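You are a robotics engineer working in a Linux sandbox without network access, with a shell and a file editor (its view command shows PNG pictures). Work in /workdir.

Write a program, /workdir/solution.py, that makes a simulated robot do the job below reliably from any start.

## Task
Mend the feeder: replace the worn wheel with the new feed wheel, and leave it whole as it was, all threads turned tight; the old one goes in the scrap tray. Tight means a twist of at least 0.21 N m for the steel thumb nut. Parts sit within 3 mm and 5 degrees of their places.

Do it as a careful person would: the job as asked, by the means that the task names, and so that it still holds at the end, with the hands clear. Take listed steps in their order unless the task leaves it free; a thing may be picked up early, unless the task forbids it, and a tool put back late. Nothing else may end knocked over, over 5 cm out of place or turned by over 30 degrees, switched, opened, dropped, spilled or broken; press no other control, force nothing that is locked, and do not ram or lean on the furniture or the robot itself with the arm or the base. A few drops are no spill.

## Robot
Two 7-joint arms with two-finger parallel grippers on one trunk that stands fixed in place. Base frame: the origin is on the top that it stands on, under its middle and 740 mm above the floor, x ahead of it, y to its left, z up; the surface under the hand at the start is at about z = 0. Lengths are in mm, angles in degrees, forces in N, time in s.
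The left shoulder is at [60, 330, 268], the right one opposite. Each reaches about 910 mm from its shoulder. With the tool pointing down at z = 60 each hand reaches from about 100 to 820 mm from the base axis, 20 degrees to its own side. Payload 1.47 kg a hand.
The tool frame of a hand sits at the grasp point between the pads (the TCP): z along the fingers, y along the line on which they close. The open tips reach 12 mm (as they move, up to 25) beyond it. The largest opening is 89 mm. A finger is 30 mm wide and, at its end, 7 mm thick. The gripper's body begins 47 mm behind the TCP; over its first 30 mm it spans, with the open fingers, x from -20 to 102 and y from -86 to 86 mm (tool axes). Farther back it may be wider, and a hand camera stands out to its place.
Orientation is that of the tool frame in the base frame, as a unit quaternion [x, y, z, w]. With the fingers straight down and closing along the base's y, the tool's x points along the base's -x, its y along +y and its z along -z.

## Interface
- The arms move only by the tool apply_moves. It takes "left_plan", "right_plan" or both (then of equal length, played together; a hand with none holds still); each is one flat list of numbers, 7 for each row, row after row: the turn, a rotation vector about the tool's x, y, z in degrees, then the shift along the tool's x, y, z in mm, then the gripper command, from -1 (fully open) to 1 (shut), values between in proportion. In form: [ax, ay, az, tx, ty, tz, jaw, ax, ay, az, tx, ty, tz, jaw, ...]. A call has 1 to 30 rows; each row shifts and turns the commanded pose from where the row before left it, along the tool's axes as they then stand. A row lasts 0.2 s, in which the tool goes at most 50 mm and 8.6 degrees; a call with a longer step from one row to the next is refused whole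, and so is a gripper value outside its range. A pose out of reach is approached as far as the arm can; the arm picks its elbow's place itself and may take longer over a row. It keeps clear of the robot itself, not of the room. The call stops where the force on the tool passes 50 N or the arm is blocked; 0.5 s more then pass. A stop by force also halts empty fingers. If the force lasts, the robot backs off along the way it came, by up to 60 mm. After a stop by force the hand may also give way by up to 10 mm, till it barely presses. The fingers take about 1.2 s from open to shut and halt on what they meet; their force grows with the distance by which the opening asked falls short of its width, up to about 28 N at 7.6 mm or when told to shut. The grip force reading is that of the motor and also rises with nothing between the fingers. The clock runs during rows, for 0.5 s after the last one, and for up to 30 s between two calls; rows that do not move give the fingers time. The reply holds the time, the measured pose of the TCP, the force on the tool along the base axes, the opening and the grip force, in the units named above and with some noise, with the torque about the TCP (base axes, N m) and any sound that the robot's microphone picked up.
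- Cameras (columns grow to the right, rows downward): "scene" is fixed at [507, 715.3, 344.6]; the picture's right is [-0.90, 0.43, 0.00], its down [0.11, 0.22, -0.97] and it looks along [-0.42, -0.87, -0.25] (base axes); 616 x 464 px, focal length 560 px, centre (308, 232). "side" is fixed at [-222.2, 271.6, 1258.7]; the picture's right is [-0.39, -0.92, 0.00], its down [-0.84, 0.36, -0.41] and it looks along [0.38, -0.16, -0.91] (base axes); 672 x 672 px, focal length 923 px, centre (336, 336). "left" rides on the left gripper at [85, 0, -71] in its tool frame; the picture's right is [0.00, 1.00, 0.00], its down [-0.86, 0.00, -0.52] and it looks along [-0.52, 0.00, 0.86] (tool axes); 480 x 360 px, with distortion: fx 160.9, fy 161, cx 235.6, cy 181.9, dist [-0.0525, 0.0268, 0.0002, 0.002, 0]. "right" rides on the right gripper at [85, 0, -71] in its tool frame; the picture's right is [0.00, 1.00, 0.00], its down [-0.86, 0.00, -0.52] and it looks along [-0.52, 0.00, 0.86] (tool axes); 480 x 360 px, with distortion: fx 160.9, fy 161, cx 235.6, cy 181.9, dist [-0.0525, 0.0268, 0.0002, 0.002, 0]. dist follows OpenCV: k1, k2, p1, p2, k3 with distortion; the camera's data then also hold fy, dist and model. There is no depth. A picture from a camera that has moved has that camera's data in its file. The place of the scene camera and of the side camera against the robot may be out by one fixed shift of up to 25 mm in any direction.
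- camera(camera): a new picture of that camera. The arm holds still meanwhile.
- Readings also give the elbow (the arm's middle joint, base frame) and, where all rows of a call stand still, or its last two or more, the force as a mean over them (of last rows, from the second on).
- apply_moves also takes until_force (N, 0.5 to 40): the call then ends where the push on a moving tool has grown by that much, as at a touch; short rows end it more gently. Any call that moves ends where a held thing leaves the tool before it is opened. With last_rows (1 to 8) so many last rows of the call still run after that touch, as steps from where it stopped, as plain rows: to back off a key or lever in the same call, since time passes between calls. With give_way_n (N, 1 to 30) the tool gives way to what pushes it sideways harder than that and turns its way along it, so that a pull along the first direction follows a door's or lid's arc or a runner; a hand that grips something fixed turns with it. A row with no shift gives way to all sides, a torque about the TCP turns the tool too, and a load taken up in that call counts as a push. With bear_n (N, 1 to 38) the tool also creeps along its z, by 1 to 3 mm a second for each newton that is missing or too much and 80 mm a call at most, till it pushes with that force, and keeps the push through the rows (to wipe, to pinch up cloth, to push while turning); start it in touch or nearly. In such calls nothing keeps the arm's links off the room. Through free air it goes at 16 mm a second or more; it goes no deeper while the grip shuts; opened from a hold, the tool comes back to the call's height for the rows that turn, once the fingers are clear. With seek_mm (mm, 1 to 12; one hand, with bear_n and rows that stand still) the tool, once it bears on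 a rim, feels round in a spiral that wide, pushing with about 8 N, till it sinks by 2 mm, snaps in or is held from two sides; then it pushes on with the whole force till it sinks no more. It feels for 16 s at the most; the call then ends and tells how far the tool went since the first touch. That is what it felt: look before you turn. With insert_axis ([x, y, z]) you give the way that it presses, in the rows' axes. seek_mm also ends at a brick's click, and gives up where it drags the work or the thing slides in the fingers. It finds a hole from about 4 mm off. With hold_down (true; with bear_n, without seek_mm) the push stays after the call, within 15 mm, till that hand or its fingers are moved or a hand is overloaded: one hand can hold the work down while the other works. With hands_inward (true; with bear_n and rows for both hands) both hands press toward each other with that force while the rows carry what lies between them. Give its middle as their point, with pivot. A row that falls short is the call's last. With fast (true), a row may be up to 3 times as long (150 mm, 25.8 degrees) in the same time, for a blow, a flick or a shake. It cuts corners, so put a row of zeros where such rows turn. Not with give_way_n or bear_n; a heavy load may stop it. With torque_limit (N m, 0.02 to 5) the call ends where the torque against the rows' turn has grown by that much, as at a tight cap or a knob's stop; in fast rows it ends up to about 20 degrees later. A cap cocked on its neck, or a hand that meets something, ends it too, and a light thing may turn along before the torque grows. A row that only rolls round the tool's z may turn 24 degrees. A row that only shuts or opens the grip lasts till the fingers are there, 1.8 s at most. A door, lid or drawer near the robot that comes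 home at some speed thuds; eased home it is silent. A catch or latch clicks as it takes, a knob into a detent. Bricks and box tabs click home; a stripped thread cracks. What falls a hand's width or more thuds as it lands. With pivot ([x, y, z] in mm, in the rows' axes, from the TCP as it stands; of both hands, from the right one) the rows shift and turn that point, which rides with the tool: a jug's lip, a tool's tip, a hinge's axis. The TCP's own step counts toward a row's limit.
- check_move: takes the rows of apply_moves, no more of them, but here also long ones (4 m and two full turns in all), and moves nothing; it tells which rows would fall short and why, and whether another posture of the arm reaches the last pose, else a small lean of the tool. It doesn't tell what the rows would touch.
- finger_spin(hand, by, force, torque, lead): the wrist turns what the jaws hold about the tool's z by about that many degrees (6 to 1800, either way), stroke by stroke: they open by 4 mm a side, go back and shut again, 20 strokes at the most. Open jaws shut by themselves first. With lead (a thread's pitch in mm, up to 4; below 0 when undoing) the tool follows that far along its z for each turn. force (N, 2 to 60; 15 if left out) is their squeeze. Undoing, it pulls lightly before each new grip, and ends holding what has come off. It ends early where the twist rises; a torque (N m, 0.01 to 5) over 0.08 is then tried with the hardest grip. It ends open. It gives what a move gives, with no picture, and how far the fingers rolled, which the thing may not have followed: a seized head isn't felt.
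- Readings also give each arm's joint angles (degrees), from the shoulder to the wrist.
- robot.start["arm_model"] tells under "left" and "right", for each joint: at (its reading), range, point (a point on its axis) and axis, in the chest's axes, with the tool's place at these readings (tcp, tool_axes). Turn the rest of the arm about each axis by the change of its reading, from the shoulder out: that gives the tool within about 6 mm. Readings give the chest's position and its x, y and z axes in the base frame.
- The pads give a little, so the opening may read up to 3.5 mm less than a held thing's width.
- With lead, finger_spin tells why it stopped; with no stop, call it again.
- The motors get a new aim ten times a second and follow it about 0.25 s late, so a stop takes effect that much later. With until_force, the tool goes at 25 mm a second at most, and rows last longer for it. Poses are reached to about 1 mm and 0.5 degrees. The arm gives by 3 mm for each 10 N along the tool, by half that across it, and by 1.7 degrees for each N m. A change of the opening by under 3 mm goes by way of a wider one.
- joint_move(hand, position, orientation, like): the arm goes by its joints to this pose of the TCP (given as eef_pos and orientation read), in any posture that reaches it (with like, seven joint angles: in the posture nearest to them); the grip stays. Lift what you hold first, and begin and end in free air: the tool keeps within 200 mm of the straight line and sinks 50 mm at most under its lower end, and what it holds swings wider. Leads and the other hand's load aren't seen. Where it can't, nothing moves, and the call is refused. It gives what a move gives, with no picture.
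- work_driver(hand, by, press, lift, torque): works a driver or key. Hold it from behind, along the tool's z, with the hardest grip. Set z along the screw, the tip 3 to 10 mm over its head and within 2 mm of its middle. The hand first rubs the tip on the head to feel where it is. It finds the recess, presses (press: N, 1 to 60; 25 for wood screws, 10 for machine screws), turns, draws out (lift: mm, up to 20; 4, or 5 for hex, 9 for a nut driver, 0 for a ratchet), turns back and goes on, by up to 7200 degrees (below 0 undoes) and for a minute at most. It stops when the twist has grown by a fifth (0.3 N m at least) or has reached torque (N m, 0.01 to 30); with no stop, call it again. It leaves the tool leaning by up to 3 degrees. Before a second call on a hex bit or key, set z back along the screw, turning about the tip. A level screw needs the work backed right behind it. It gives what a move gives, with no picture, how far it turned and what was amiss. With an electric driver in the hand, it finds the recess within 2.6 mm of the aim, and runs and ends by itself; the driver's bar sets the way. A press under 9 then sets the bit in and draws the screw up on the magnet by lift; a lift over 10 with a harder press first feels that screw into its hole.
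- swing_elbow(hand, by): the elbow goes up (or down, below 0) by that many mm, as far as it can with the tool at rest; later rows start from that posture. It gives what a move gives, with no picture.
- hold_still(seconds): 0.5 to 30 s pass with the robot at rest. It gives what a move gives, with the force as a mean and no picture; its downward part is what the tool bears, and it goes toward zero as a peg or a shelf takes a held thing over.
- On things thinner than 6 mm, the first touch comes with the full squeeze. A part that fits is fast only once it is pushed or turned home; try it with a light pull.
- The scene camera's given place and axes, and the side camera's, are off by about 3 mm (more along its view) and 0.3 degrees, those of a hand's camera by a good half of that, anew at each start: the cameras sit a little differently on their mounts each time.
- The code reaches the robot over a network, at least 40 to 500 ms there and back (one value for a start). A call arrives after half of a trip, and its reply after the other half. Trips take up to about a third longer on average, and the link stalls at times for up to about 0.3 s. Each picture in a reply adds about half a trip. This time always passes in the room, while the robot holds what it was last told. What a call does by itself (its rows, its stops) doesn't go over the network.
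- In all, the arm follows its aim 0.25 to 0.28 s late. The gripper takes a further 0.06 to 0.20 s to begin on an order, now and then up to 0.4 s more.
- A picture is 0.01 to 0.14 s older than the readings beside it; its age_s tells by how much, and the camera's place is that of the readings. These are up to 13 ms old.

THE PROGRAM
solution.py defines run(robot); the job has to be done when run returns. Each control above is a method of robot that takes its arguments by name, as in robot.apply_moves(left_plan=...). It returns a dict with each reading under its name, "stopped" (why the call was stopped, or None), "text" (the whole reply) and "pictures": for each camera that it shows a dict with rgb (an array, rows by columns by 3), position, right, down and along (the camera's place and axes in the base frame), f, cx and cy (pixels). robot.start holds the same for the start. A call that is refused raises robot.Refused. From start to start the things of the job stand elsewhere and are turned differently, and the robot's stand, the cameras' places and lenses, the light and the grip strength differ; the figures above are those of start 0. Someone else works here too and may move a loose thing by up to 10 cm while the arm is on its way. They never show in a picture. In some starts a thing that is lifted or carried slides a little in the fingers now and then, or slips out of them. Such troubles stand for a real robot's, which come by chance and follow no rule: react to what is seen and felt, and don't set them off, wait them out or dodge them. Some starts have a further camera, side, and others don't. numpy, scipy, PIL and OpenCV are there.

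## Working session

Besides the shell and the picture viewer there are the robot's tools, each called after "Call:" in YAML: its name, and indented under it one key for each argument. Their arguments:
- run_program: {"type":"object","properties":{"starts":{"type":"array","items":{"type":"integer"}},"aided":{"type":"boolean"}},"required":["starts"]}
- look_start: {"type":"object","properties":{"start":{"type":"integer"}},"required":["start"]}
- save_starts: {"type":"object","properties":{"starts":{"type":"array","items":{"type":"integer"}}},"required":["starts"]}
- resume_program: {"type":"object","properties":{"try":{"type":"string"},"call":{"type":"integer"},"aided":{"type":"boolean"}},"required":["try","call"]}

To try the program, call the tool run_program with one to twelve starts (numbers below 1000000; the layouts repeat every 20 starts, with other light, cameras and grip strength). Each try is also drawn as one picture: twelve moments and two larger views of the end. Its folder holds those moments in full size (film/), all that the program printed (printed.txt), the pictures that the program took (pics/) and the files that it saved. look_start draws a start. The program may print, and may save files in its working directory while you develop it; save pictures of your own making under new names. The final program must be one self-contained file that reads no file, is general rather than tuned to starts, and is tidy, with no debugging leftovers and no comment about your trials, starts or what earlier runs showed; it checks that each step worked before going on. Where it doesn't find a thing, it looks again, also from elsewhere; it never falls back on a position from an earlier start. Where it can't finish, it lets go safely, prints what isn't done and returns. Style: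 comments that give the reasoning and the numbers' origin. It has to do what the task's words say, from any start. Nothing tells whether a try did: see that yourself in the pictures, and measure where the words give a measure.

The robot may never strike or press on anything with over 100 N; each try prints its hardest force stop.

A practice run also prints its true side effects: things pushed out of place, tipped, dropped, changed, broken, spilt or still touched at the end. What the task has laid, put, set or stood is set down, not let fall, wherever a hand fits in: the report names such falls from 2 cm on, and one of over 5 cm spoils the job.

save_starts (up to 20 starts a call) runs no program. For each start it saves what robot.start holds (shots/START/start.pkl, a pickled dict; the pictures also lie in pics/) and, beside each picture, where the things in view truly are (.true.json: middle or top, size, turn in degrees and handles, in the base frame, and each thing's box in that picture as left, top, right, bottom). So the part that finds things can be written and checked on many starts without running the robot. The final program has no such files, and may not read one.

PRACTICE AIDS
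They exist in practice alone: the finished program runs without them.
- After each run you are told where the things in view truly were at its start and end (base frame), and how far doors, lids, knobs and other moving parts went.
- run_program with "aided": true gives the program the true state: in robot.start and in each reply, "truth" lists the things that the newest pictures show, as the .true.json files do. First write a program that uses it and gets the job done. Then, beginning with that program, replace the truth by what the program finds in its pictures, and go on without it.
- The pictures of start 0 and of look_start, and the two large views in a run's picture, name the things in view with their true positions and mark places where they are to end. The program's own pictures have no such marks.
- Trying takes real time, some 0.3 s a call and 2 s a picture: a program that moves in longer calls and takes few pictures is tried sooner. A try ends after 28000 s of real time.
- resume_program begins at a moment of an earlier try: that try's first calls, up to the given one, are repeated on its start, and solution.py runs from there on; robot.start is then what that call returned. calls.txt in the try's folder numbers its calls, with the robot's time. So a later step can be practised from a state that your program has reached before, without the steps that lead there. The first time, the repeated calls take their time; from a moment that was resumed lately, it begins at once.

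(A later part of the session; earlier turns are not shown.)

```bash
cd /workdir; ls; cat mk.sh; wc -l src/*; cat src/a_head.py
```

```text
__pycache__
clean.py
dev.py
e1.py
e10.py
e11.py
e12.py
e13.py
e2.py
e20.py
e21.py
e3.py
e30.py
e31.py
e32.py
e33.py
e4.py
e40.py
e41.py
e42.py
e5.py
e6.py
e7.py
e8.py
e9.py
ed.py
fk.py
fk2.py
fk3.py
fk4.py
l1.py
l2.py
l3.py
l4.py
lg.sh
lib0.py
lib1.py
mk.sh
mont.py
per.py
pics
pk.py
pr.sh
runs
s1.py
shots
solution.py
src
src_v1
src_v2
src_v3
start0
t1.py
t2.py
t3.py
t4.py
t5.py
t6.py
t7.py
t8.py
tab.py
tb.py
u1.py
u2.py
u3.py
u4.py
u5.py
u6.py
u7.py
v
w1.py
x1.py
x2.py
x3.py
x4.py
x5.py
x6.py
x7.py
y1.py
y2.py
y3.py
y4.py
y5.py
y6.py
y7.py
y8.py
#!/bin/bash
cd /workdir
cat src/a_head.py src/b_see.py src/c_arm.py src/d_job.py > dev.py
grep -vE "^\s*print\('[A-Z]{4,}'" dev.py > clean.py
if [ "$1" = clean ]; then cp clean.py solution.py; else cat dev.py src/z_dbg.py $1 > solution.py; fi
python3 -m py_compile solution.py && python3 -m pyflakes clean.py 2>/dev/null; wc -l solution.py
  222 src/a_head.py
  366 src/b_see.py
  246 src/c_arm.py
  735 src/d_job.py
   52 src/z_dbg.py
   34 src/z_drop.py
   13 src/z_p1.py
   15 src/z_probe.py
 1683 total
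"""Mend the wire feeder: swap the worn wheel for the new feed wheel.

The order is the leaflet's, first backward and then forward: thumb nuts, cover and collar come
off and are parked on the table, the worn wheel goes into the scrap tray, then the new wheel,
the collar, the cover and the nuts go on. The left hand does all of it and sees with its own
camera; the right arm waits at the side.

Lengths are in mm, angles in degrees, forces in N, twists in N m, all in the base frame unless
said otherwise. The hand's attitude is given by its yaw (where its camera side points, seen from
above) and its lean about the line on which the fingers close (0 is straight down; above 0 the
camera side is raised).
"""
from contextlib import suppress
from dataclasses import dataclass
from functools import partial
from itertools import product

import cv2
import numpy as np
from scipy.ndimage import distance_transform_edt, gaussian_filter1d, map_coordinates
from scipy.optimize import least_squares
from scipy.spatial.transform import Rotation


class Mishap(Exception):
    """A step did not work out; it may be tried again."""


# -------------------------------------------------------------------------------------- geometry

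def wrap(angle, period=360.):
    return (angle + period / 2) % period - period / 2


def bearing(vector):
    return np.degrees(np.arctan2(vector[1], vector[0]))


def apart(a, b):
    """The distance between points, seen from above."""
    return np.linalg.norm(np.asarray(a)[..., :2] - np.asarray(b)[..., :2], axis=-1)


def grid(xs, ys):
    return np.stack(np.meshgrid(xs, ys, indexing='ij'), -1)


def at_height(xy, z):
    xy = np.asarray(xy, float)[..., :2]
    return np.concatenate([xy, np.broadcast_to(z, xy.shape[:-1])[..., None]], -1)


def ring(radius, count=48):
    angles = np.linspace(0, 2 * np.pi, count, endpoint=False)
    return radius * np.stack([np.cos(angles), np.sin(angles)], -1)


def disc(radius, bottom, top, middle=(0, 0)):
    return np.vstack([at_height(ring(radius, 24) + middle, z) for z in (bottom, top)])


def box(xs, ys, zs):
    return np.array(list(product(xs, ys, zs)), float)


class Pose:
    """A frame, given by its origin and by how it is turned about z, then its y, then its x."""

    def __init__(self, place, yaw=0., pitch=0., roll=0., axes=None):
        self.place = np.array(place, float)
        self.axes = Rotation.from_euler('ZYX', [yaw, pitch, roll], degrees=True).as_matrix() \
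            if axes is None else axes

    def __call__(self, points):
        """Where points lie that are given in this frame."""
        return self.place + np.asarray(points, float) @ self.axes.T

    def __matmul__(self, other):
        return Pose(self(other.place), axes=self.axes @ other.axes)

    def inverse(self):
        return Pose(-self.place @ self.axes, axes=self.axes.T)

    def moved(self, shift=(0, 0, 0), turn=(0, 0, 0)):
        """Shifted, and turned about its origin by a rotation vector, both in the base's axes."""
        turn = Rotation.from_rotvec(np.array(turn, float), degrees=True).as_matrix()
        return Pose(self.place + shift, axes=turn @ self.axes)

    def putting(self, point, place):
        """Shifted so that a point given in this frame lies at a place."""
        return self.moved(place - self(point))

    @property
    def z(self):
        return self.place[2]

    @property
    def yaw(self):
        return bearing(self.axes[:, 0])

    @property
    def lean(self):
        return np.degrees(np.arcsin(np.clip(self.axes[2, 0], -1, 1)))

    @property
    def tilt(self):
        return np.degrees(np.arccos(np.clip(self.axes[2, 2], -1, 1)))


def hand_pose(place, yaw, lean=0., bank=0.):
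    return Pose(place, yaw, -lean, 180 + bank)


# ------------------------------------------------------------------------------------ the things

# All sizes were measured with the hand camera and by touch. A solid is a list of convex pieces.
# The feeder's own frame has the origin on the table under the cover's middle, x toward the motor.
SHAFT = (-23., 0.)       # the feed wheel's; the corners of its hex point along x
STUDS = ((-31., -72.), (-31., 72.))
SHAFT_TOP, STUD_TOP = 87., 97.
ROLLER_COLLAR = disc(11, 66, SHAFT_TOP, (30, 0))
DECK_TOP = box((-74, 63), (-95, 95), (43,))
FEEDER = [box((-85, 70), (-111, 111), (0, 8)),                        # foot plate
          box((-74, 63), (-95, 95), (8, 43)),                         # deck
          box((60, 136), (-24, 24), (0, 56)),                         # motor
          box((-4, 11), (42, 95), (43, 62)),                          # wire guides
          box((-4, 11), (-95, -42), (43, 62)),
          disc(26, 48, 66, (30, 0)), ROLLER_COLLAR,                     # pinch roller
          disc(8, 43, 48, SHAFT), disc(4, 48, SHAFT_TOP, SHAFT),
          *(disc(7, 43, 84, stud) for stud in STUDS), *(disc(3, 84, STUD_TOP, stud) for stud in STUDS)]
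COVER_SIZE = (98., 180.)
HUB_RADIUS = 16.3        # the wheels' steel hub
BORE_RADIUS = 7.         # halfway between the flats and the corners of their hex bore
# The leaflet stands loose behind the motor and leans back. Its frame has the origin in the middle
# of its lower edge and x to the back.
LEAFLET_LENGTH, LEAFLET_TOP, LEAFLET_SLOPE = 420., 265., np.tan(np.radians(60))
TRAY_SIZE = (110., 130.)
TRAY_RIM, TRAY_FLOOR = 28., 4.
TRAY = [box((-55, 55), (-65, 65), (0, TRAY_FLOOR)),
        *(box((51 * s, 55 * s), (-65, 65), (0, TRAY_RIM)) for s in (1, -1)),
        *(box((-55, 55), (61 * s, 65 * s), (0, TRAY_RIM)) for s in (1, -1))]
# The mast, the plate at its foot, and each arm's flange and column, as high as the fingers are;
# farther up the robot keeps clear of itself.
MAST = [disc(50, 0, 115), box((0, 78), (-36, 36), (0, 115))]
ROBOT = MAST + [disc(r, 0, top, (60, y)) for y in (330, -330) for r, top in ((65, 16), (52, 115))]
WALL_X = 580.            # the wall behind the table is at least this far off

TIGHT = 0.21         # what the task asks of a thumb nut
THREAD_PITCH = 1.    # M6
THREAD_TURNS = 6.5   # from the stud's tip to the cover

# Lowest and highest hue (degrees), saturation and value, once the picture is balanced so that the
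# green mat has its usual colour MAT.
MAT = (80., 108., 96.)
COLOURS = {'mat': ((115, .14, .12), (190, 1, 9)),
           'yellow': ((40, .3, .3), (72, 1, 9)),
           'brass': ((33, .3, .06), (66, 1, 9)),
           'glaring brass': ((40, .07, .8), (70, 1, 9)),
           'orange': ((12, .45, .22), (39, 1, 9)),
           'brown': ((11, .2, .08), (34, .62, .62)),
           'red': ((-20, .35, .15), (10, 1, 9))}


@dataclass(eq=False)
class Part:
    """A part's own frame has the origin in the middle of its underside.

    Its state is one of
      mounted  on its shaft or studs
      loose    upright on the mat
      astray   found in any other place or attitude
      held     in the hand, in a known way
      askew    in the hand, but it may sit anyhow
      lost     it has to be looked for
    """
    name: str
    colour: str
    solid: list          # the first piece is the one that shows its colour from above
    width: float         # between the pads
    seat: tuple          # its place in the feeder's frame
    state: str = 'mounted'
    pose: Pose = None    # as last seen or left
    hold: Pose = None    # its pose in the tool's frame, while in the hand
    turns: float = 0.    # of a nut on its stud: how far it is from the cover

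    def __post_init__(self):
        self.points = np.vstack(self.solid)
        self.middle = self.solid[0].mean(0)
        self.bottom, self.top = self.solid[0][:, 2].min(), self.solid[0][:, 2].max()
        self.radius = apart(self.points, (0, 0)).max()
        self.is_nut, self.is_cover = self.colour == 'black', self.colour == 'yellow'
        self.is_wheel = self.colour in ('orange', 'brown')
        # A fallen cover may be taken the wrong way round, which puts its handle 7 mm off.
        self.opening = self.width + (28 if self.is_cover else 14)
        # The turn after which it is the same again; the wheels have a hex bore.
        self.period = 360 if self.is_cover else 60 if self.is_wheel else 1
        # The line along which the pads touch it, drawn into its middle.
        handle = self.solid[-1].mean(0)[:2], self.top, self.solid[-1][:, 2].max()
        xy, low, high = handle if self.is_cover else ((0, 0), self.bottom, self.top)
        self.spine = np.linspace((*xy, low), (*xy, high), 5)
        # The pitches at which it can rest on a level floor; at 50 a nut leans on head and neck.
        self.rests = (0,) if self.is_cover else (0, 50, 90, 180) if self.is_nut else (0, 90)

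    @property
    def placed(self):
        return self.state in ('mounted', 'loose', 'astray')

    def lowest(self, pose):
        return pose(self.points)[:, 2].min()


def feeder_parts():
    nut = [disc(14, 6, 16), disc(8.5, 0, 16)]   # knurled head and neck
    cover = [box((-49, 49), (-90, 90), (0, 4)), box((-2.5, 9.5), (-23, 23), (0, 27))]   # plate and handle
    return [Part('first thumb nut', 'black', nut, 28, (*STUDS[0], 89)),
            Part('second thumb nut', 'black', nut, 28, (*STUDS[1], 89)),
            Part('cover', 'yellow', cover, 12, (0, 0, 84)),
            Part('collar', 'brass', [disc(11, 0, 17)], 22, (*SHAFT, 66)),
            Part('worn wheel', 'brown', [disc(26, 0, 18)], 52, (*SHAFT, 48)),
            Part('feed wheel', 'orange', [disc(26, 0, 18)], 52, (*SHAFT, 48), 'lost')]
```

```bash
cd /workdir; cat src/c_arm.py
```

```text
# ---------------------------------------------------------------------------------------- moving

TRAVEL_Z = 170.      # a carried part then passes over the cover's handle by 25 mm
LOW_Z = 137.         # and here over the studs by 12 mm
OVERVIEW_Z = LEAFLET_TOP + 55
WRIST_SWING = 120.   # the wrist's free roll either way from "camera away from the shoulder"
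LEANS = (-30., 58.)  # beyond these the camera or the wrist comes too near the table
CAMERA_SWING = 130.  # how far the camera stands out from the tool's axis
FINGER_GAP = 3.5     # between the fingertips and what the gripped part stands on


def fingertip(opening):
    """How far the tips reach beyond the TCP; the fingers swing on links, so it varies."""
    return np.interp(opening, (0, 22, 40, 52, 60, 70, 89), (24.3, 25.4, 24.3, 22.7, 21.2, 18.8, 12.4))


def hand_points(opening):
    """Points on the skin of the hand, in the tool's frame: fingers, links, camera and wrist."""
    tip = fingertip(opening)
    corners = np.array([(0, tip), (8, tip), (12, 0), (22, -22), (42, -47), (42, -77)])
    finger = np.vstack([np.linspace(a, b, 6, endpoint=False) for a, b in zip(corners, corners[1:])])
    points = [(x, side * (opening / 2 + out), z) for side in (-1, 1) for x in range(-15, 16, 5) for out, z in finger]
    body = at_height(grid(np.arange(-20, 103, 6.1), np.arange(-24, 25, 6)), -44).reshape(-1, 3)
    return np.vstack([points, body, *(at_height(ring(r, 72), z) for r, z in ((50, -77), (55, -160), (130, -246)))])


def over(hand, z):
    """The pose at height z on the hand's way down to a pose, or up from it. The way is upright,
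    except that fingers which point back toward the arm's column come in along themselves."""
    way = hand.axes[:, 2] if hand.lean < -5 else np.array([0, 0, 1])
    return hand.moved(way * (z - hand.z) / way[2])


class Arm:
    def __init__(self, robot, side, table):
        self.robot, self.side, self.table = robot, side, table
        self.shoulder = np.array([60., 330. if side == 'left' else -330.])
        self.reading = robot.start
        self.jaw = -1.
        self.load_width = None   # while something is being carried

    def read(self, name):
        return np.array(self.reading[f'{self.side}_{name}'], float)

    @property
    def pose(self):
        return Pose(self.read('eef_pos'), axes=Rotation.from_quat(self.read('orientation')).as_matrix())

    @property
    def width(self):
        return self.read('gripper_width')

    def outward(self, place):
        """The yaw at which the wrist is in the middle of its range."""
        return bearing(place[:2] - self.shoulder)

    def twist(self, hand):
        return wrap(hand.yaw - self.outward(hand.place))

    def rows(self, poses):
        steps = [start.inverse() @ end for start, end in zip(poses, poses[1:])]
        return [[*Rotation.from_matrix(step.axes).as_rotvec(degrees=True), *step.place, self.jaw] for step in steps]

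    def way(self, goal, via, step, turn=8.):
        """Poses from the measured one by way of some places to a goal. The wrist's twist changes
        evenly on the way, so it never passes the end of its range."""
        start = self.pose
        chain = np.vstack([start.place, *via, goal.place])
        run = np.r_[0, np.cumsum(np.linalg.norm(np.diff(chain, axis=0), axis=1) + 1e-6)]
        attitudes = [(self.twist(hand), hand.lean, bearing(-hand.axes[2, :0:-1])) for hand in (start, goal)]
        count = max(1, int(np.ceil(run[-1] / step)))
        while True:
            places = np.c_[tuple(np.interp(np.linspace(0, run[-1], count + 1), run, axis) for axis in chain.T)]
            poses = [hand_pose(place, self.outward(place) + twist, lean, bank)
                     for place, (twist, lean, bank) in zip(places, np.linspace(*attitudes, count + 1))]
            if np.linalg.norm(np.array(self.rows(poses))[:, :3], axis=1).max() <= turn:
                return poses
            count += 1

    def straight(self, place, step):
        """Rows that shift the tool to a place without turning it."""
        way = self.pose.inverse()(place)
        count = max(1, int(np.ceil(np.linalg.norm(way) / step)))
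        return [[0, 0, 0, *(way / count), self.jaw]] * count

    def roll(self, angle, step=24., sink=0.):
        """Rows that turn the tool about its own axis, clockwise from above, and sink as they go."""
        count = max(1, int(np.ceil(abs(angle) / step)))
        return [[0, 0, angle / count, 0, 0, sink / count, self.jaw]] * count

    def plan(self, rows):
        return {f'{self.side}_plan': [float(v) for row in rows for v in row]}

    def play(self, rows, **guard):
        """Run rows; returns why they were stopped, or None."""
        for first in range(0, len(rows), 30):
            self.reading = self.robot.apply_moves(**self.plan(rows[first:first + 30]), **guard)
            stopped = self.reading['stopped']
            # The width of a nut varies by 2 mm as the pads settle between its knurls.
            if self.load_width and (self.width < self.load_width - 4 or 'left the tool' in str(stopped)):
                raise Mishap('the part slipped in the fingers')
            if stopped:
                break
        return stopped

    def check_arrival(self, place, stopped=None):
        # A move that falls short is not reported as stopped, so the place is checked too.
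        if stopped or np.linalg.norm(self.pose.place - place) > 10:
            raise Mishap(f'the {self.side} arm did not get to {np.round(place)}: {stopped or "it fell short"}')

    def move(self, goal, via=()):
        """Go through free air."""
        self.check_arrival(goal.place, self.play(self.rows(self.way(goal, via, 25. if self.load_width else 40.))))

    def settle(self, goal):
        """Go to a pose, and work off what friction in the joints leaves beyond their 0.7 mm of play."""
        for _ in range(4):
            now = self.pose
            if apart(goal.place, now.place) < .7 and abs(goal.z - now.z) < 1 and abs(wrap(goal.yaw - now.yaw)) < 1:
                break
            self.move(goal)

    def feel(self, z, force, step=2.):
        """Go up or down to z, or till the hand meets something; returns whether it did.

        The arm stops a quarter second late, which at 10 mm/s adds some 8 N. Friction in the joints
        may feel like a touch, so a touch counts only when a second try gets no farther.
        """
        for _ in range(8):
            before, goal = self.pose.z, over(self.pose, z).place
            if not self.play(self.straight(goal, step), until_force=force):
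                self.check_arrival(goal)
                return False
            if abs(self.pose.z - before) < 1.:
                break
            step = min(step, 1.) if abs(self.pose.z - z) < 25 else step
        return True

    def seek(self, width):
        """Let the arm feel round in a spiral till the held part sinks onto its pin."""
        self.play([[0] * 6 + [self.jaw]] * 3, bear_n=6, seek_mm=width)

    def set_opening(self, opening):
        """The fingers go to this opening during the next move."""
        self.jaw = 1 - 2 * opening / 89

    def jaws(self, opening):
        """Move the fingers alone, and wait for them; 0 is the hardest grip."""
        self.load_width = None
        self.set_opening(opening)
        self.play([[0] * 6 + [self.jaw]])

    def clear_of_robot(self, xy):
        """The nearest place at which hand and load stay clear of the arm's column and of the mast."""
        for post in (self.shoulder, np.zeros(2)):
            xy = post + (xy[:2] - post) * max(1., 185 / apart(xy, post))
        return xy

    def route(self, goal, z=TRAVEL_Z):
        """The places by which the hand goes up, and across to a pose at height z or above; over
        the leaflet if that is in the way."""
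        start, table, hand = self.pose, self.table, hand_points(89)
        line = np.linspace(start.place[:2], goal.place[:2], 9)
        detour = map(self.clear_of_robot, line[1:-1]) if apart(line[0], line[-1]) > 90 else ()
        route = at_height([line[0], *detour, line[-1]], max(z, start.z, goal.z))
        heights = table.swollen(table.leaflet, 10)
        if not all(table.clear(pose(hand), heights) for pose in self.way(goal.putting((0, 0, 0), route[-1]), route, 40.)):
            route[:, 2] = max(route[0, 2], OVERVIEW_Z)
        return route

    def rise(self, z=TRAVEL_Z):
        if self.pose.z < z - 3:
            self.move(over(self.pose, z))

    def travel(self, goal, z=TRAVEL_Z):
        """Go to a pose at height z or above, and turn the hand on the way across."""
        self.rise(z)
        route = self.route(goal, z)
        self.move(goal.putting((0, 0, 0), route[-1]), route)
        if route[-1, 2] > goal.z + 5:
            self.move(goal)

    def reaches(self, goal):
        """Whether the arm can travel to over a pose and come down to it."""
        above = over(goal, TRAVEL_Z)
        rows = self.rows(self.way(above, self.route(above), 60., 20.) + [goal])
        return len(rows) <= 30 and 'fall short' not in self.robot.check_move(**self.plan(rows))['text']

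    def unfold(self, goal, posture):
        """Go by the joints to a pose high up, in the posture nearest to these joint angles."""
        # A joint move swings the camera round and may sink by 50 mm, so the hand first goes up
        # and is drawn in, away from the wall.
        away = self.pose.place[:2] - self.shoulder
        for xy in self.pose.place[:2], self.shoulder + away * np.clip(np.hypot(*away), 230, 320) / np.hypot(*away):
            self.play(self.straight([*xy, max(goal.z, self.pose.z)], 40))
        self.reading = self.robot.joint_move(hand=self.side, position=goal.place.tolist(), like=list(posture),
                                             orientation=Rotation.from_matrix(goal.axes).as_quat().tolist())
        self.check_arrival(goal.place)


# ------------------------------------------------------------------------------------- the table

class Table:
    """A map of where the mat has been seen, from which follows how high things stand."""
    CELL, CORNER = 2.5, np.array([-250., -550.])

    def __init__(self):
        self.cells = self.CORNER + self.CELL * grid(np.arange(380), np.arange(530))
        self.bare = np.zeros(self.cells.shape[:2], bool)
        self.leaflet = np.zeros(self.bare.shape, np.float32)

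    def index(self, points):
        cell = np.round((points[..., :2] - self.CORNER) / self.CELL).astype(int)
        return tuple(np.moveaxis(np.clip(cell, 0, np.array(self.bare.shape) - 1), -1, 0))

    def note(self, view):
        sharp = apart(self.cells, view.place) < 2 * view.place[2]
        self.bare |= sharp & coloured(view.colours(at_height(self.cells, 0)), 'mat')

    def note_leaflet(self, pose):
        """What is behind it is out of bounds too. Its pose is good to 5 mm."""
        x, y, _ = np.moveaxis(pose.inverse()(at_height(self.cells, 0)), -1, 0)
        self.leaflet[:] = np.clip(LEAFLET_SLOPE * (x + 3), 0, LEAFLET_TOP) * (np.abs(y) < LEAFLET_LENGTH / 2 + 5)

    def swollen(self, heights, margin):
        size = 2 * round(margin / self.CELL) + 1
        return cv2.dilate(heights, cv2.getStructuringElement(cv2.MORPH_ELLIPSE, (size, size)))

    def known(self, pieces):
        """The height of the highest of some pieces in each cell."""
        heights = np.zeros(self.bare.shape, np.float32)
        for piece in sorted(pieces, key=lambda points: points[:, 2].max()):
            hull = cv2.convexHull(np.stack(self.index(piece)[::-1], -1).astype(np.int32))
            cv2.fillConvexPoly(heights, hull, float(piece[:, 2].max()))
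        return heights

    def clear(self, points, heights):
        return np.all(points[:, 2] > heights[self.index(points)] + 1)

    def unknown(self, pieces):
        """Heights to reckon with besides those of some pieces. Where neither they nor the mat were
        seen stands something else, which is taken to rise by 2 mm for each mm."""
        explained = self.bare | (self.swollen(self.known(pieces), 12) > 0) | (self.leaflet > 0)
        return np.float32(np.clip(2 * (self.CELL * distance_transform_edt(~explained) - 3), self.leaflet, LEAFLET_TOP))
```

```bash
cd /workdir; sed -n 1,380p src/d_job.py
```

```text
# --------------------------------------------------------------------------------------- the job

def upright_lean(part, hold):
    """The lean of the hand at which a part held like this stands most nearly upright."""
    axis = hold.axes[:, 2]
    middle = np.mean(LEANS)
    # The collar and the wheels are the same either way up.
    period = 360 if part.is_nut or part.is_cover else 180
    return np.clip(middle + wrap(np.degrees(np.arctan2(axis[0], -axis[2])) - middle, period), *LEANS)


def off_upright(part, pose):
    return pose.tilt if part.is_nut or part.is_cover else min(pose.tilt, 180 - pose.tilt)


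def setting_down(part, hold, place, yaw):
    """The hand's pose when the held part, or else a fingertip, has come down on a place."""
    hand = hand_pose((0, 0, 0), yaw, upright_lean(part, hold))
    tips = hand([(x, 0, fingertip(part.width)) for x in (-15, 15)])
    lowest = min(part.lowest(hand @ hold), tips[:, 2].min() - 2)
    return hand.moved(place - at_height(hand(hold(part.middle)), lowest))


def grip_on(part, pose, yaw, lean=0., gap=FINGER_GAP):
    """The hand's pose with a part between its pads and the fingertips a gap above what it is on.
    For the cover, the hand's attitude is given in the cover's frame and the pads take the handle."""
    contact, floor = (part.solid[1].mean(0), part.top) if part.is_cover else (pose(part.middle), part.lowest(pose))
    # When the hand leans, a corner of the 30 mm wide pads is their lowest point. The contact comes
    # as near to the pads' middle line as it can while 4 mm from their end, or equally far from both.
    rise, sin, cos = contact[2] - floor - gap, max(abs(np.sin(np.radians(lean))), 1e-3), np.cos(np.radians(lean))
    across = min(15, max((rise - 4 * cos) / sin, rise / (sin + cos)))
    on_pad = (np.sign(lean) * (across - 15), 0, fingertip(part.width) - (rise - across * sin) / cos)
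    hand = hand_pose(contact, yaw, lean).putting(on_pad, contact)
    return pose @ hand if part.is_cover else hand


def bite(part, hold):
    """How far within the edges of the pads a held part touches them on average, up to 8 mm."""
    by_its_ends = abs(hold.axes[1, 2]) > .7
    x, _, z = hold(circles(part.middle, [.6 * part.radius], 8)[0] if by_its_ends else part.spine).T
    return np.clip(np.minimum(15 - np.abs(x), fingertip(part.width) - z), 0, 8).mean()


def fits_feeder(part, hold):
    """Whether a part that is held like this can go on the feeder. Round the shaft the fingers have
    room only along the wire, so the hex has to lie square in the hand."""
    pose = hand_pose((0, 0, 0), -90 * part.is_cover) @ hold
    return off_upright(part, pose) < 3.5 and abs(wrap(pose.yaw, part.period)) < 12


class Job:
    def __init__(self, robot):
        self.robot = robot
        self.table = Table()
        self.arm = Arm(robot, 'left', self.table)
        self.mount = np.zeros(6)
        self.feeder = self.tray = self.leaflet = None
        self.rescues = []   # the grips that were tried on parts gone astray
        self.parts = feeder_parts()
        *self.nuts, self.cover, self.collar, self.worn, self.wheel = self.parts

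    def seat(self, part):
        return self.feeder @ Pose(part.seat)

    def pieces(self, but=None):
        """All that is known to stand on the table, perhaps leaving out one part."""
        solids = [(self.feeder, FEEDER), (self.tray, TRAY)]
        solids += [(p.pose, p.solid) for p in self.parts if p is not but and p.placed]
        return ROBOT + [pose(piece) for pose, solid in solids for piece in solid]

    # ---- looking

    def look(self):
        view = View(self.robot.camera(camera='left')['pictures']['left'], self.mount)
        self.table.note(view)
        return view

    def lookout(self, xy, z, twist):
        """A pose to look from, moved as far as needed to keep off the robot and the wall."""
        xy = self.arm.clear_of_robot(np.array([min(xy[0], WALL_X - CAMERA_SWING - 10), xy[1]], float))
        return hand_pose([*xy, z], self.arm.outward(xy) + twist)

    def look_from(self, xy, z, twist):
        self.arm.travel(self.lookout(xy, z, twist))
        return self.look()

    def views_round(self, place, z):
        """Slanting pictures of a place from all sides; from high up where the leaflet may be near."""
        arm, table, points = self.arm, self.table, hand_points(89)
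        arm.rise()
        for twist in -110, -40, 40, 110:
            xy = hand_pose(place, arm.outward(place) + twist)((40, 0, 0))
            hand = self.lookout(xy, z, twist)
            if not table.clear(hand(points), table.swollen(table.unknown(self.pieces()), 20)):
                hand = self.lookout(xy, OVERVIEW_Z, twist)
            if arm.reaches(hand):
                arm.travel(hand)
                yield self.look()

    def overviews(self):
        """Pictures from high up, from one place after another, that together show the whole table."""
        for x, y, twist in ((290, 100, 45), (230, 200, -52), (300, -120, 20), (260, 420, -20),
                            (380, 100, -90), (200, 30, 100)):
            yield self.look_from((x, y), OVERVIEW_Z, twist)

    def see(self, part, view, reach):
        """Note where a part stands on the mat, if this picture shows it within reach of where it was."""
        near = view.place if part.pose is None else part.pose.place
        if part.is_cover:
            pose = spot_cover(view, part, 0, near)
        else:
            # The two nuts look alike, so one that stands where the other was left is the other.
            twins = [p.pose.place for p in self.nuts if p is not part and part.is_nut and p.state == 'loose']
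            pose = next((pose for pose in spot_round(view, part, 0, near, reach)
                         if all(apart(pose.place, twin) > 10 for twin in twins)), None)
        if pose is not None:
            yaw = 0 if part.pose is None else part.pose.yaw
            part.state, part.pose = 'loose', Pose(pose.place, yaw + wrap(pose.yaw - yaw, part.period))
        return pose is not None

    def see_tray(self, view):
        """Note where the tray stands; returns whether this picture shows all of it."""
        pose, whole = spot_tray(view) or (None, False)
        if whole or self.tray is None:
            self.tray = pose
        return whole

    def find_tray(self):
        if not any(self.see_tray(self.look_from(self.tray.place, OVERVIEW_Z, twist)) for twist in (60, -60)) \
                and not any(map(self.see_tray, self.overviews())):
            raise Mishap('the scrap tray is nowhere to be seen')

    def survey(self):
        """Find the feeder, the new wheel, the tray and the leaflet, and how the camera sits on the hand."""
        views, pose = [], None
        self.arm.set_opening(89)
        for view in self.overviews():
            views.append(view)
            self.see(self.wheel, view, 450)
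            self.see_tray(view)
            pose = pose or spot_cover(view, self.cover, self.cover.seat[2], view.place)
            if len(views) > 1 and pose and self.wheel.pose and self.tray:
                break
        else:
            raise Mishap('the feeder, the new wheel or the tray is nowhere to be seen')
        # The camera's place is given only to 2 mm, and the fits have half a millimetre of play.
        # Its error turns with the hand while the cover stays, so views from all round part the two.
        self.arm.set_opening(50)
        for twist in (-110, 0, 110):
            hand = hand_pose((0, 0, 0), self.arm.outward(pose.place) + twist)
            self.arm.travel(hand.putting((50, 0, 0), at_height(pose.place, TRAVEL_Z)))
            views.append(self.look())
        pose, found, mount = fit_edges(views[:2] + views[-3:], self.cover, pose, (5, 5, 0, 0, 0, 2), True)
        if found < .4:
            raise Mishap('the views of the cover do not agree')
        self.feeder, self.mount = Pose(at_height(pose.place, 0), pose.yaw), mount
        self.leaflet = spot_leaflet(views, self.feeder)
        self.table.note_leaflet(self.leaflet)
        for part in self.parts:
            if part.state == 'mounted':
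                part.pose = self.seat(part)

    def scenery(self, part):
        """The pieces that might be taken for a part, and those that hide them, lowest first."""
        # The leaflet has drawings of all the parts. It goes in strips, as some may be behind the camera.
        ys = np.linspace(-LEAFLET_LENGTH / 2, LEAFLET_LENGTH / 2, 8)
        pieces = [(self.leaflet(on_leaflet(strip, (5, 130))), True) for strip in zip(ys, ys[1:])]
        pieces += [(self.feeder(ROLLER_COLLAR), True)]
        if part is self.collar and self.cover.placed:
            pieces += [(self.cover.pose(self.cover.solid[0]), True)]
        if part.is_nut:
            # In the shade anything looks black, except for the cover's plate and the deck.
            pieces += [(piece, True) for piece in (*MAST, *map(self.feeder, FEEDER))] + [(self.feeder(DECK_TOP), False)]
            pieces += [(other.pose(piece), piece is not self.cover.solid[0])
                       for other in self.parts if other.placed for piece in other.solid]
        return sorted(pieces, key=lambda piece: piece[0][:, 2].max())

    def likeliest_pose(self, part, views, ruled_out):
        """The score and pose with which a fallen part fits some pictures best."""
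        table, pieces = self.table, self.pieces()
        heights, size = table.known(pieces), min(part.radius, 30)
        ground = -table.swollen(-heights, 5)   # the things' outlines are known only so well
        search = Search(part, views, self.scenery(part) + [(pose(part.points), True) for pose in ruled_out],
                        lambda points: ground[table.index(points)])
        # It rests on the mat or on something known.
        low, high = -table.swollen(-heights, size), table.swollen(heights, size)
        cells = np.flatnonzero((table.unknown(pieces) < 2 * size) & (low < 120))[::3]
        zs = np.linspace(low.flat[cells] + 5, np.minimum(high.flat[cells], 120) + size, 8).ravel()
        places = at_height(np.tile(table.cells.reshape(-1, 2)[cells], (8, 1)), zs)
        score, pose = search.anyhow(np.resize(places, (len(places) // 1000 + 1, 1000, 3)))
        # Seen from above, a slight tilt hardly shows. So unless a pose that leans on something fits
        # clearly better, the part is taken to rest on a level floor.
        middle = pose(part.middle)
        levels = np.unique(heights[apart(table.cells, middle) < part.radius + 3])
        floors = [z for z in levels if abs(part.lowest(pose) - z) < 10 or len(levels) == 1]
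        fits = [search.resting(middle, floor, pitch) for floor, pitch in product(floors, part.rests)]
        print('SEARCH', round(score, 2), round(pose.tilt), [(round(s, 2), round(p.tilt), round(part.lowest(p))) for s, p in fits])
        return max(fits + [(score - .08, pose)] * (len(levels) > 1), key=lambda fit: fit[0])

    def locate(self, part):
        """Look for a part that may have fallen anywhere and in any attitude: round where it was
        last, then from high up, and each time closely at what looks most like it."""
        self.arm.set_opening(89)
        place, overviews, finds, searched = part.pose.place, [], [], []
        for _ in range(6):
            views = list(self.views_round(place, TRAVEL_Z + 70 * part.is_cover))
            if len(views) > 1:
                score, pose = self.likeliest_pose(part, views, [find[1] for find in finds])
                print('LOCATE', part.name, pose(part.middle), round(pose.tilt), round(bearing(pose.axes[:, 2])), round(score, 2))
                if apart(pose.place, place) < 70:
                    finds.append((score, pose, views))
                    # Other things score up to 0.3, and the part not much more if it is half hidden.
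                    if score > .45:
                        break
                elif score > .3:
                    place = pose.place
                    continue
            overviews = overviews or list(self.overviews())
            searched.append(Pose(place))
            place = self.likeliest_pose(part, overviews, searched + [find[1] for find in finds])[1].place
        score, pose, views = max(finds, key=lambda find: find[0], default=(0, None, None))
        if score < .3:
            raise Mishap(f'the {part.name} is nowhere to be seen')
        self.take_stock(part, pose, views)

    def take_stock(self, part, pose, views):
        """Tell from a part's pose what state it is in."""
        middle, seat = pose(part.middle), self.seat(part)
        part.state, part.pose = 'astray', pose
        level = min(pose.tilt, 180 - pose.tilt) < (6 if part.is_cover else 15)
        upright = Pose((0, 0, 0), pose.yaw).putting(part.middle, middle)
        # A round part that is in line with its pin can only be on it.
        if apart(middle, seat.place) < 4 and (not part.is_cover or level and abs(wrap(pose.yaw - seat.yaw, 180)) < 4):
            part.state, part.pose = 'mounted', seat.moved((0, 0, max(0, upright.z - seat.z)))
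            # Too many turns only bring on the pull that tells when the nut is off.
            part.turns = min((upright.z - seat.z) / THREAD_PITCH + 1.5, THREAD_TURNS)
        elif level and abs(upright.z) < 1:
            any(self.see(part, view, 60) for view in views)

    # ---- finding room for the hand

    def choose(self, options, part, opening):
        """Of some poses of the hand, each with a cost, the best that has room and that the arm
        reaches, or None."""
        table, hand, ranked = self.table, hand_points(opening), []
        self.arm.rise(LOW_Z)
        heights = np.maximum(table.known(self.pieces(part)), table.unknown(self.pieces()))
        margins = {0: 20, 2.5: 5, 5: 3, 12: 1.5, 22: 0}   # each with what it costs to have no more
        maps = [table.swollen(heights, margin) for margin in margins]
        for cost, pose in options:
            twist = abs(self.arm.twist(pose))
            if twist < WRIST_SWING + 10:
                points = np.vstack([over(pose, pose.z + up)(hand) for up in (0, 20, 50)[:3 if pose.lean < -5 else 1]])
                prices = [price for top, price in zip(maps, margins.values()) if table.clear(points, top)]
                ranked += [(cost + twist / 60 + min(prices), pose)] if prices else []
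        return next((pose for _, pose in sorted(ranked, key=lambda option: option[0])[:150]
                     if self.arm.reaches(pose)), None)

    def yaws_round(self, pose, first):
        """Yaws all round for a grip. Close by its column the arm reaches only straight outward."""
        return *(first + np.arange(0, 360, 15)), self.arm.outward(pose.place)

    def neat_grips(self, part):
        """The ways to take a loose part, with a cost for each that leaves more to do."""
        yaws = (-90, 90) if part.is_cover else self.yaws_round(part.pose, part.pose.yaw)
        for yaw, lean in product(yaws, (0, -15, -30, 30)):
            hand = grip_on(part, part.pose, yaw, lean)
            yield abs(lean) / 5 + 8 * (not fits_feeder(part, hand.inverse() @ part.pose)), hand

    def any_grips(self, part):
        """The ways to take a part that lies anyhow, down to those with a mere corner of the pads."""
        pose = part.pose
        yaws = (-90, 90) if part.is_cover else self.yaws_round(pose, bearing(pose.axes[:, 2]))
        # With the third gap a finger clears the feeder's foot plate.
        for yaw, lean, gap, aside in product(yaws, (0, -15, -30, 15, 30, 45, LEANS[1]), (2.5, 6, 9.5, 18), (0, -9, 9)):
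            hand = grip_on(part, pose, yaw, lean, gap) @ Pose((aside, 0, 0))
            hold = hand.inverse() @ pose
            if bite(part, hold) < 1 or aside and abs(lean) > 15:
                continue
            after = setting_down(part, hold, np.zeros(3), 0) @ hold
            # The pads meet it squarely only when they close across its axis or along it.
            askance = 20 * min(abs(hold.axes[1, 2]), np.hypot(*hold.axes[::2, 2]))
            righting = off_upright(part, after) / 6 + part.lowest(after) / 4
            tried = sum(apart(hand.place, old.place) < 12 and abs(hand.axes[:, 1] @ old.axes[:, 1]) > .9
                        for old in self.rescues)
            yield abs(lean) / 30 + 25 / bite(part, hold) + abs(aside) / 4 + askance + righting + 4 * tried, hand

    def parking_places(self, part):
        """Places on the bare mat with room for a part and the fingers round it, nearest first."""
        table, cells, pieces = self.table, self.table.cells, self.pieces()
        room = table.CELL * distance_transform_edt((table.known(pieces) == 0) & (table.unknown(pieces) < 5))
        reach = apart(cells, self.arm.shoulder)
        # Within 210 mm of its column the arm can't point straight down at the table, and beyond
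        # the feeder's motor stands the leaflet.
        good = (room > part.radius + (10 if part.is_cover else 32)) & (reach > 210) & (reach < 560) \
            & (apart(cells, (0, 0)) > 200) & (cells[..., 0] > 60) & (cells[..., 0] < self.feeder.place[0] + 130)
        # The hand has yet to get at the tray and at the new wheel.
        good &= apart(cells, self.tray.place) > 110 + part.radius
        if self.wheel.state == 'loose':
            good &= apart(cells, self.wheel.pose.place) > 75 + part.radius
        places = at_height(cells[::6, ::6][good[::6, ::6]], 0)
        return places[np.argsort(apart(places, self.seat(part).place))][:30]

    # ---- picking up and setting down

    def reach_round(self, part, grip):
        """From above, bring the open fingers down round a part."""
        clear = over(grip, grip.z + part.pose(part.points)[:, 2].max() - part.lowest(part.pose) + 5)
        self.arm.settle(clear)
        if not self.arm.feel(grip.z, 7, 3):
            self.arm.settle(grip)
        elif part.state == 'mounted' or self.arm.pose.z > grip.z + 8:
            part.state = 'lost'
            raise Mishap(f'the fingers met something beside the {part.name}')
        else:
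            part.state = 'astray'   # it does not lie as it seemed to, but it is between the pads
            self.arm.move(over(self.arm.pose, self.arm.pose.z + 2))

    def squarely_held(self, part):
        # The pads give by up to 3.5 mm, and they sink between a nut's knurls.
        return -4.5 < self.arm.width - part.width < 3

    def close_on(self, part):
        """Shut the fingers on a part, and note how it lies in them."""
        arm = self.arm
        arm.jaws(0)
        if not (arm.width > 8 if part.state == 'astray' else self.squarely_held(part)):
            part.state = 'lost'
            raise Mishap(f'the fingers did not close on the {part.name}')
        part.hold = arm.pose.inverse() @ part.pose
        # Along the line on which they close, the fingers draw what they grip to their middle.
        part.hold.place[1] -= part.hold(part.solid[-1].mean(0))[1]

    def carry(self, part):
        part.state = 'askew' if part.state == 'astray' else 'held'
        self.arm.load_width = self.arm.width

    def take(self, part, grip, free_z):
        """Grip a part, and lift it gently till its lowest point is at a height where it is free."""
        arm = self.arm
        self.reach_round(part, grip)
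        self.close_on(part)
        self.carry(part)
        if arm.feel(grip.z + max(free_z - part.lowest(part.pose), 12), 12, 4):
            arm.feel(grip.z, 4)
            arm.jaws(part.opening)
            part.state = 'lost'
            raise Mishap(f'the {part.name} sticks')

    def still_there(self, part, planned):
        """Look whether a loose part stands where it did; if not, its state tells what to do next."""
        if self.see(part, self.look(), 160):
            return apart(part.pose.place, planned.place) < 9
        part.state = 'lost'
        self.locate(part)
        if part.state == 'loose' and apart(part.pose.place, planned.place) < 5:
            part.state = 'astray'   # it can't be made out from over its grip, so it is taken unseen
        return False

    def pick_up(self, part):
        """Take a part that stands on the mat. Someone may move it, so it is looked at twice on the
        way, and the hand stays empty if the grip has to be chosen anew."""
        arm, planned = self.arm, part.pose
        grip = self.choose(self.neat_grips(part), part, part.opening)
        if grip is None:
            return self.rescue(part)
        arm.set_opening(part.opening)
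        arm.travel(over(grip, TRAVEL_Z))
        if self.still_there(part, planned) and abs(wrap(part.pose.yaw - planned.yaw)) < 6:
            yaw = part.pose.yaw   # from lower down a wheel's bore may be hidden
            arm.move(over(grip, grip.z + 50))
            if self.still_there(part, planned):
                part.pose = Pose(part.pose.place, yaw)
                self.take(part, part.pose @ planned.inverse() @ grip, 0)

    def rescue(self, part):
        """Take a part that has gone astray, and lift it over all that it may lie on or against."""
        part.state, options = 'astray', list(self.any_grips(part))
        for opening in part.opening, part.width + 5:
            grip = self.choose(options, part, opening)
```

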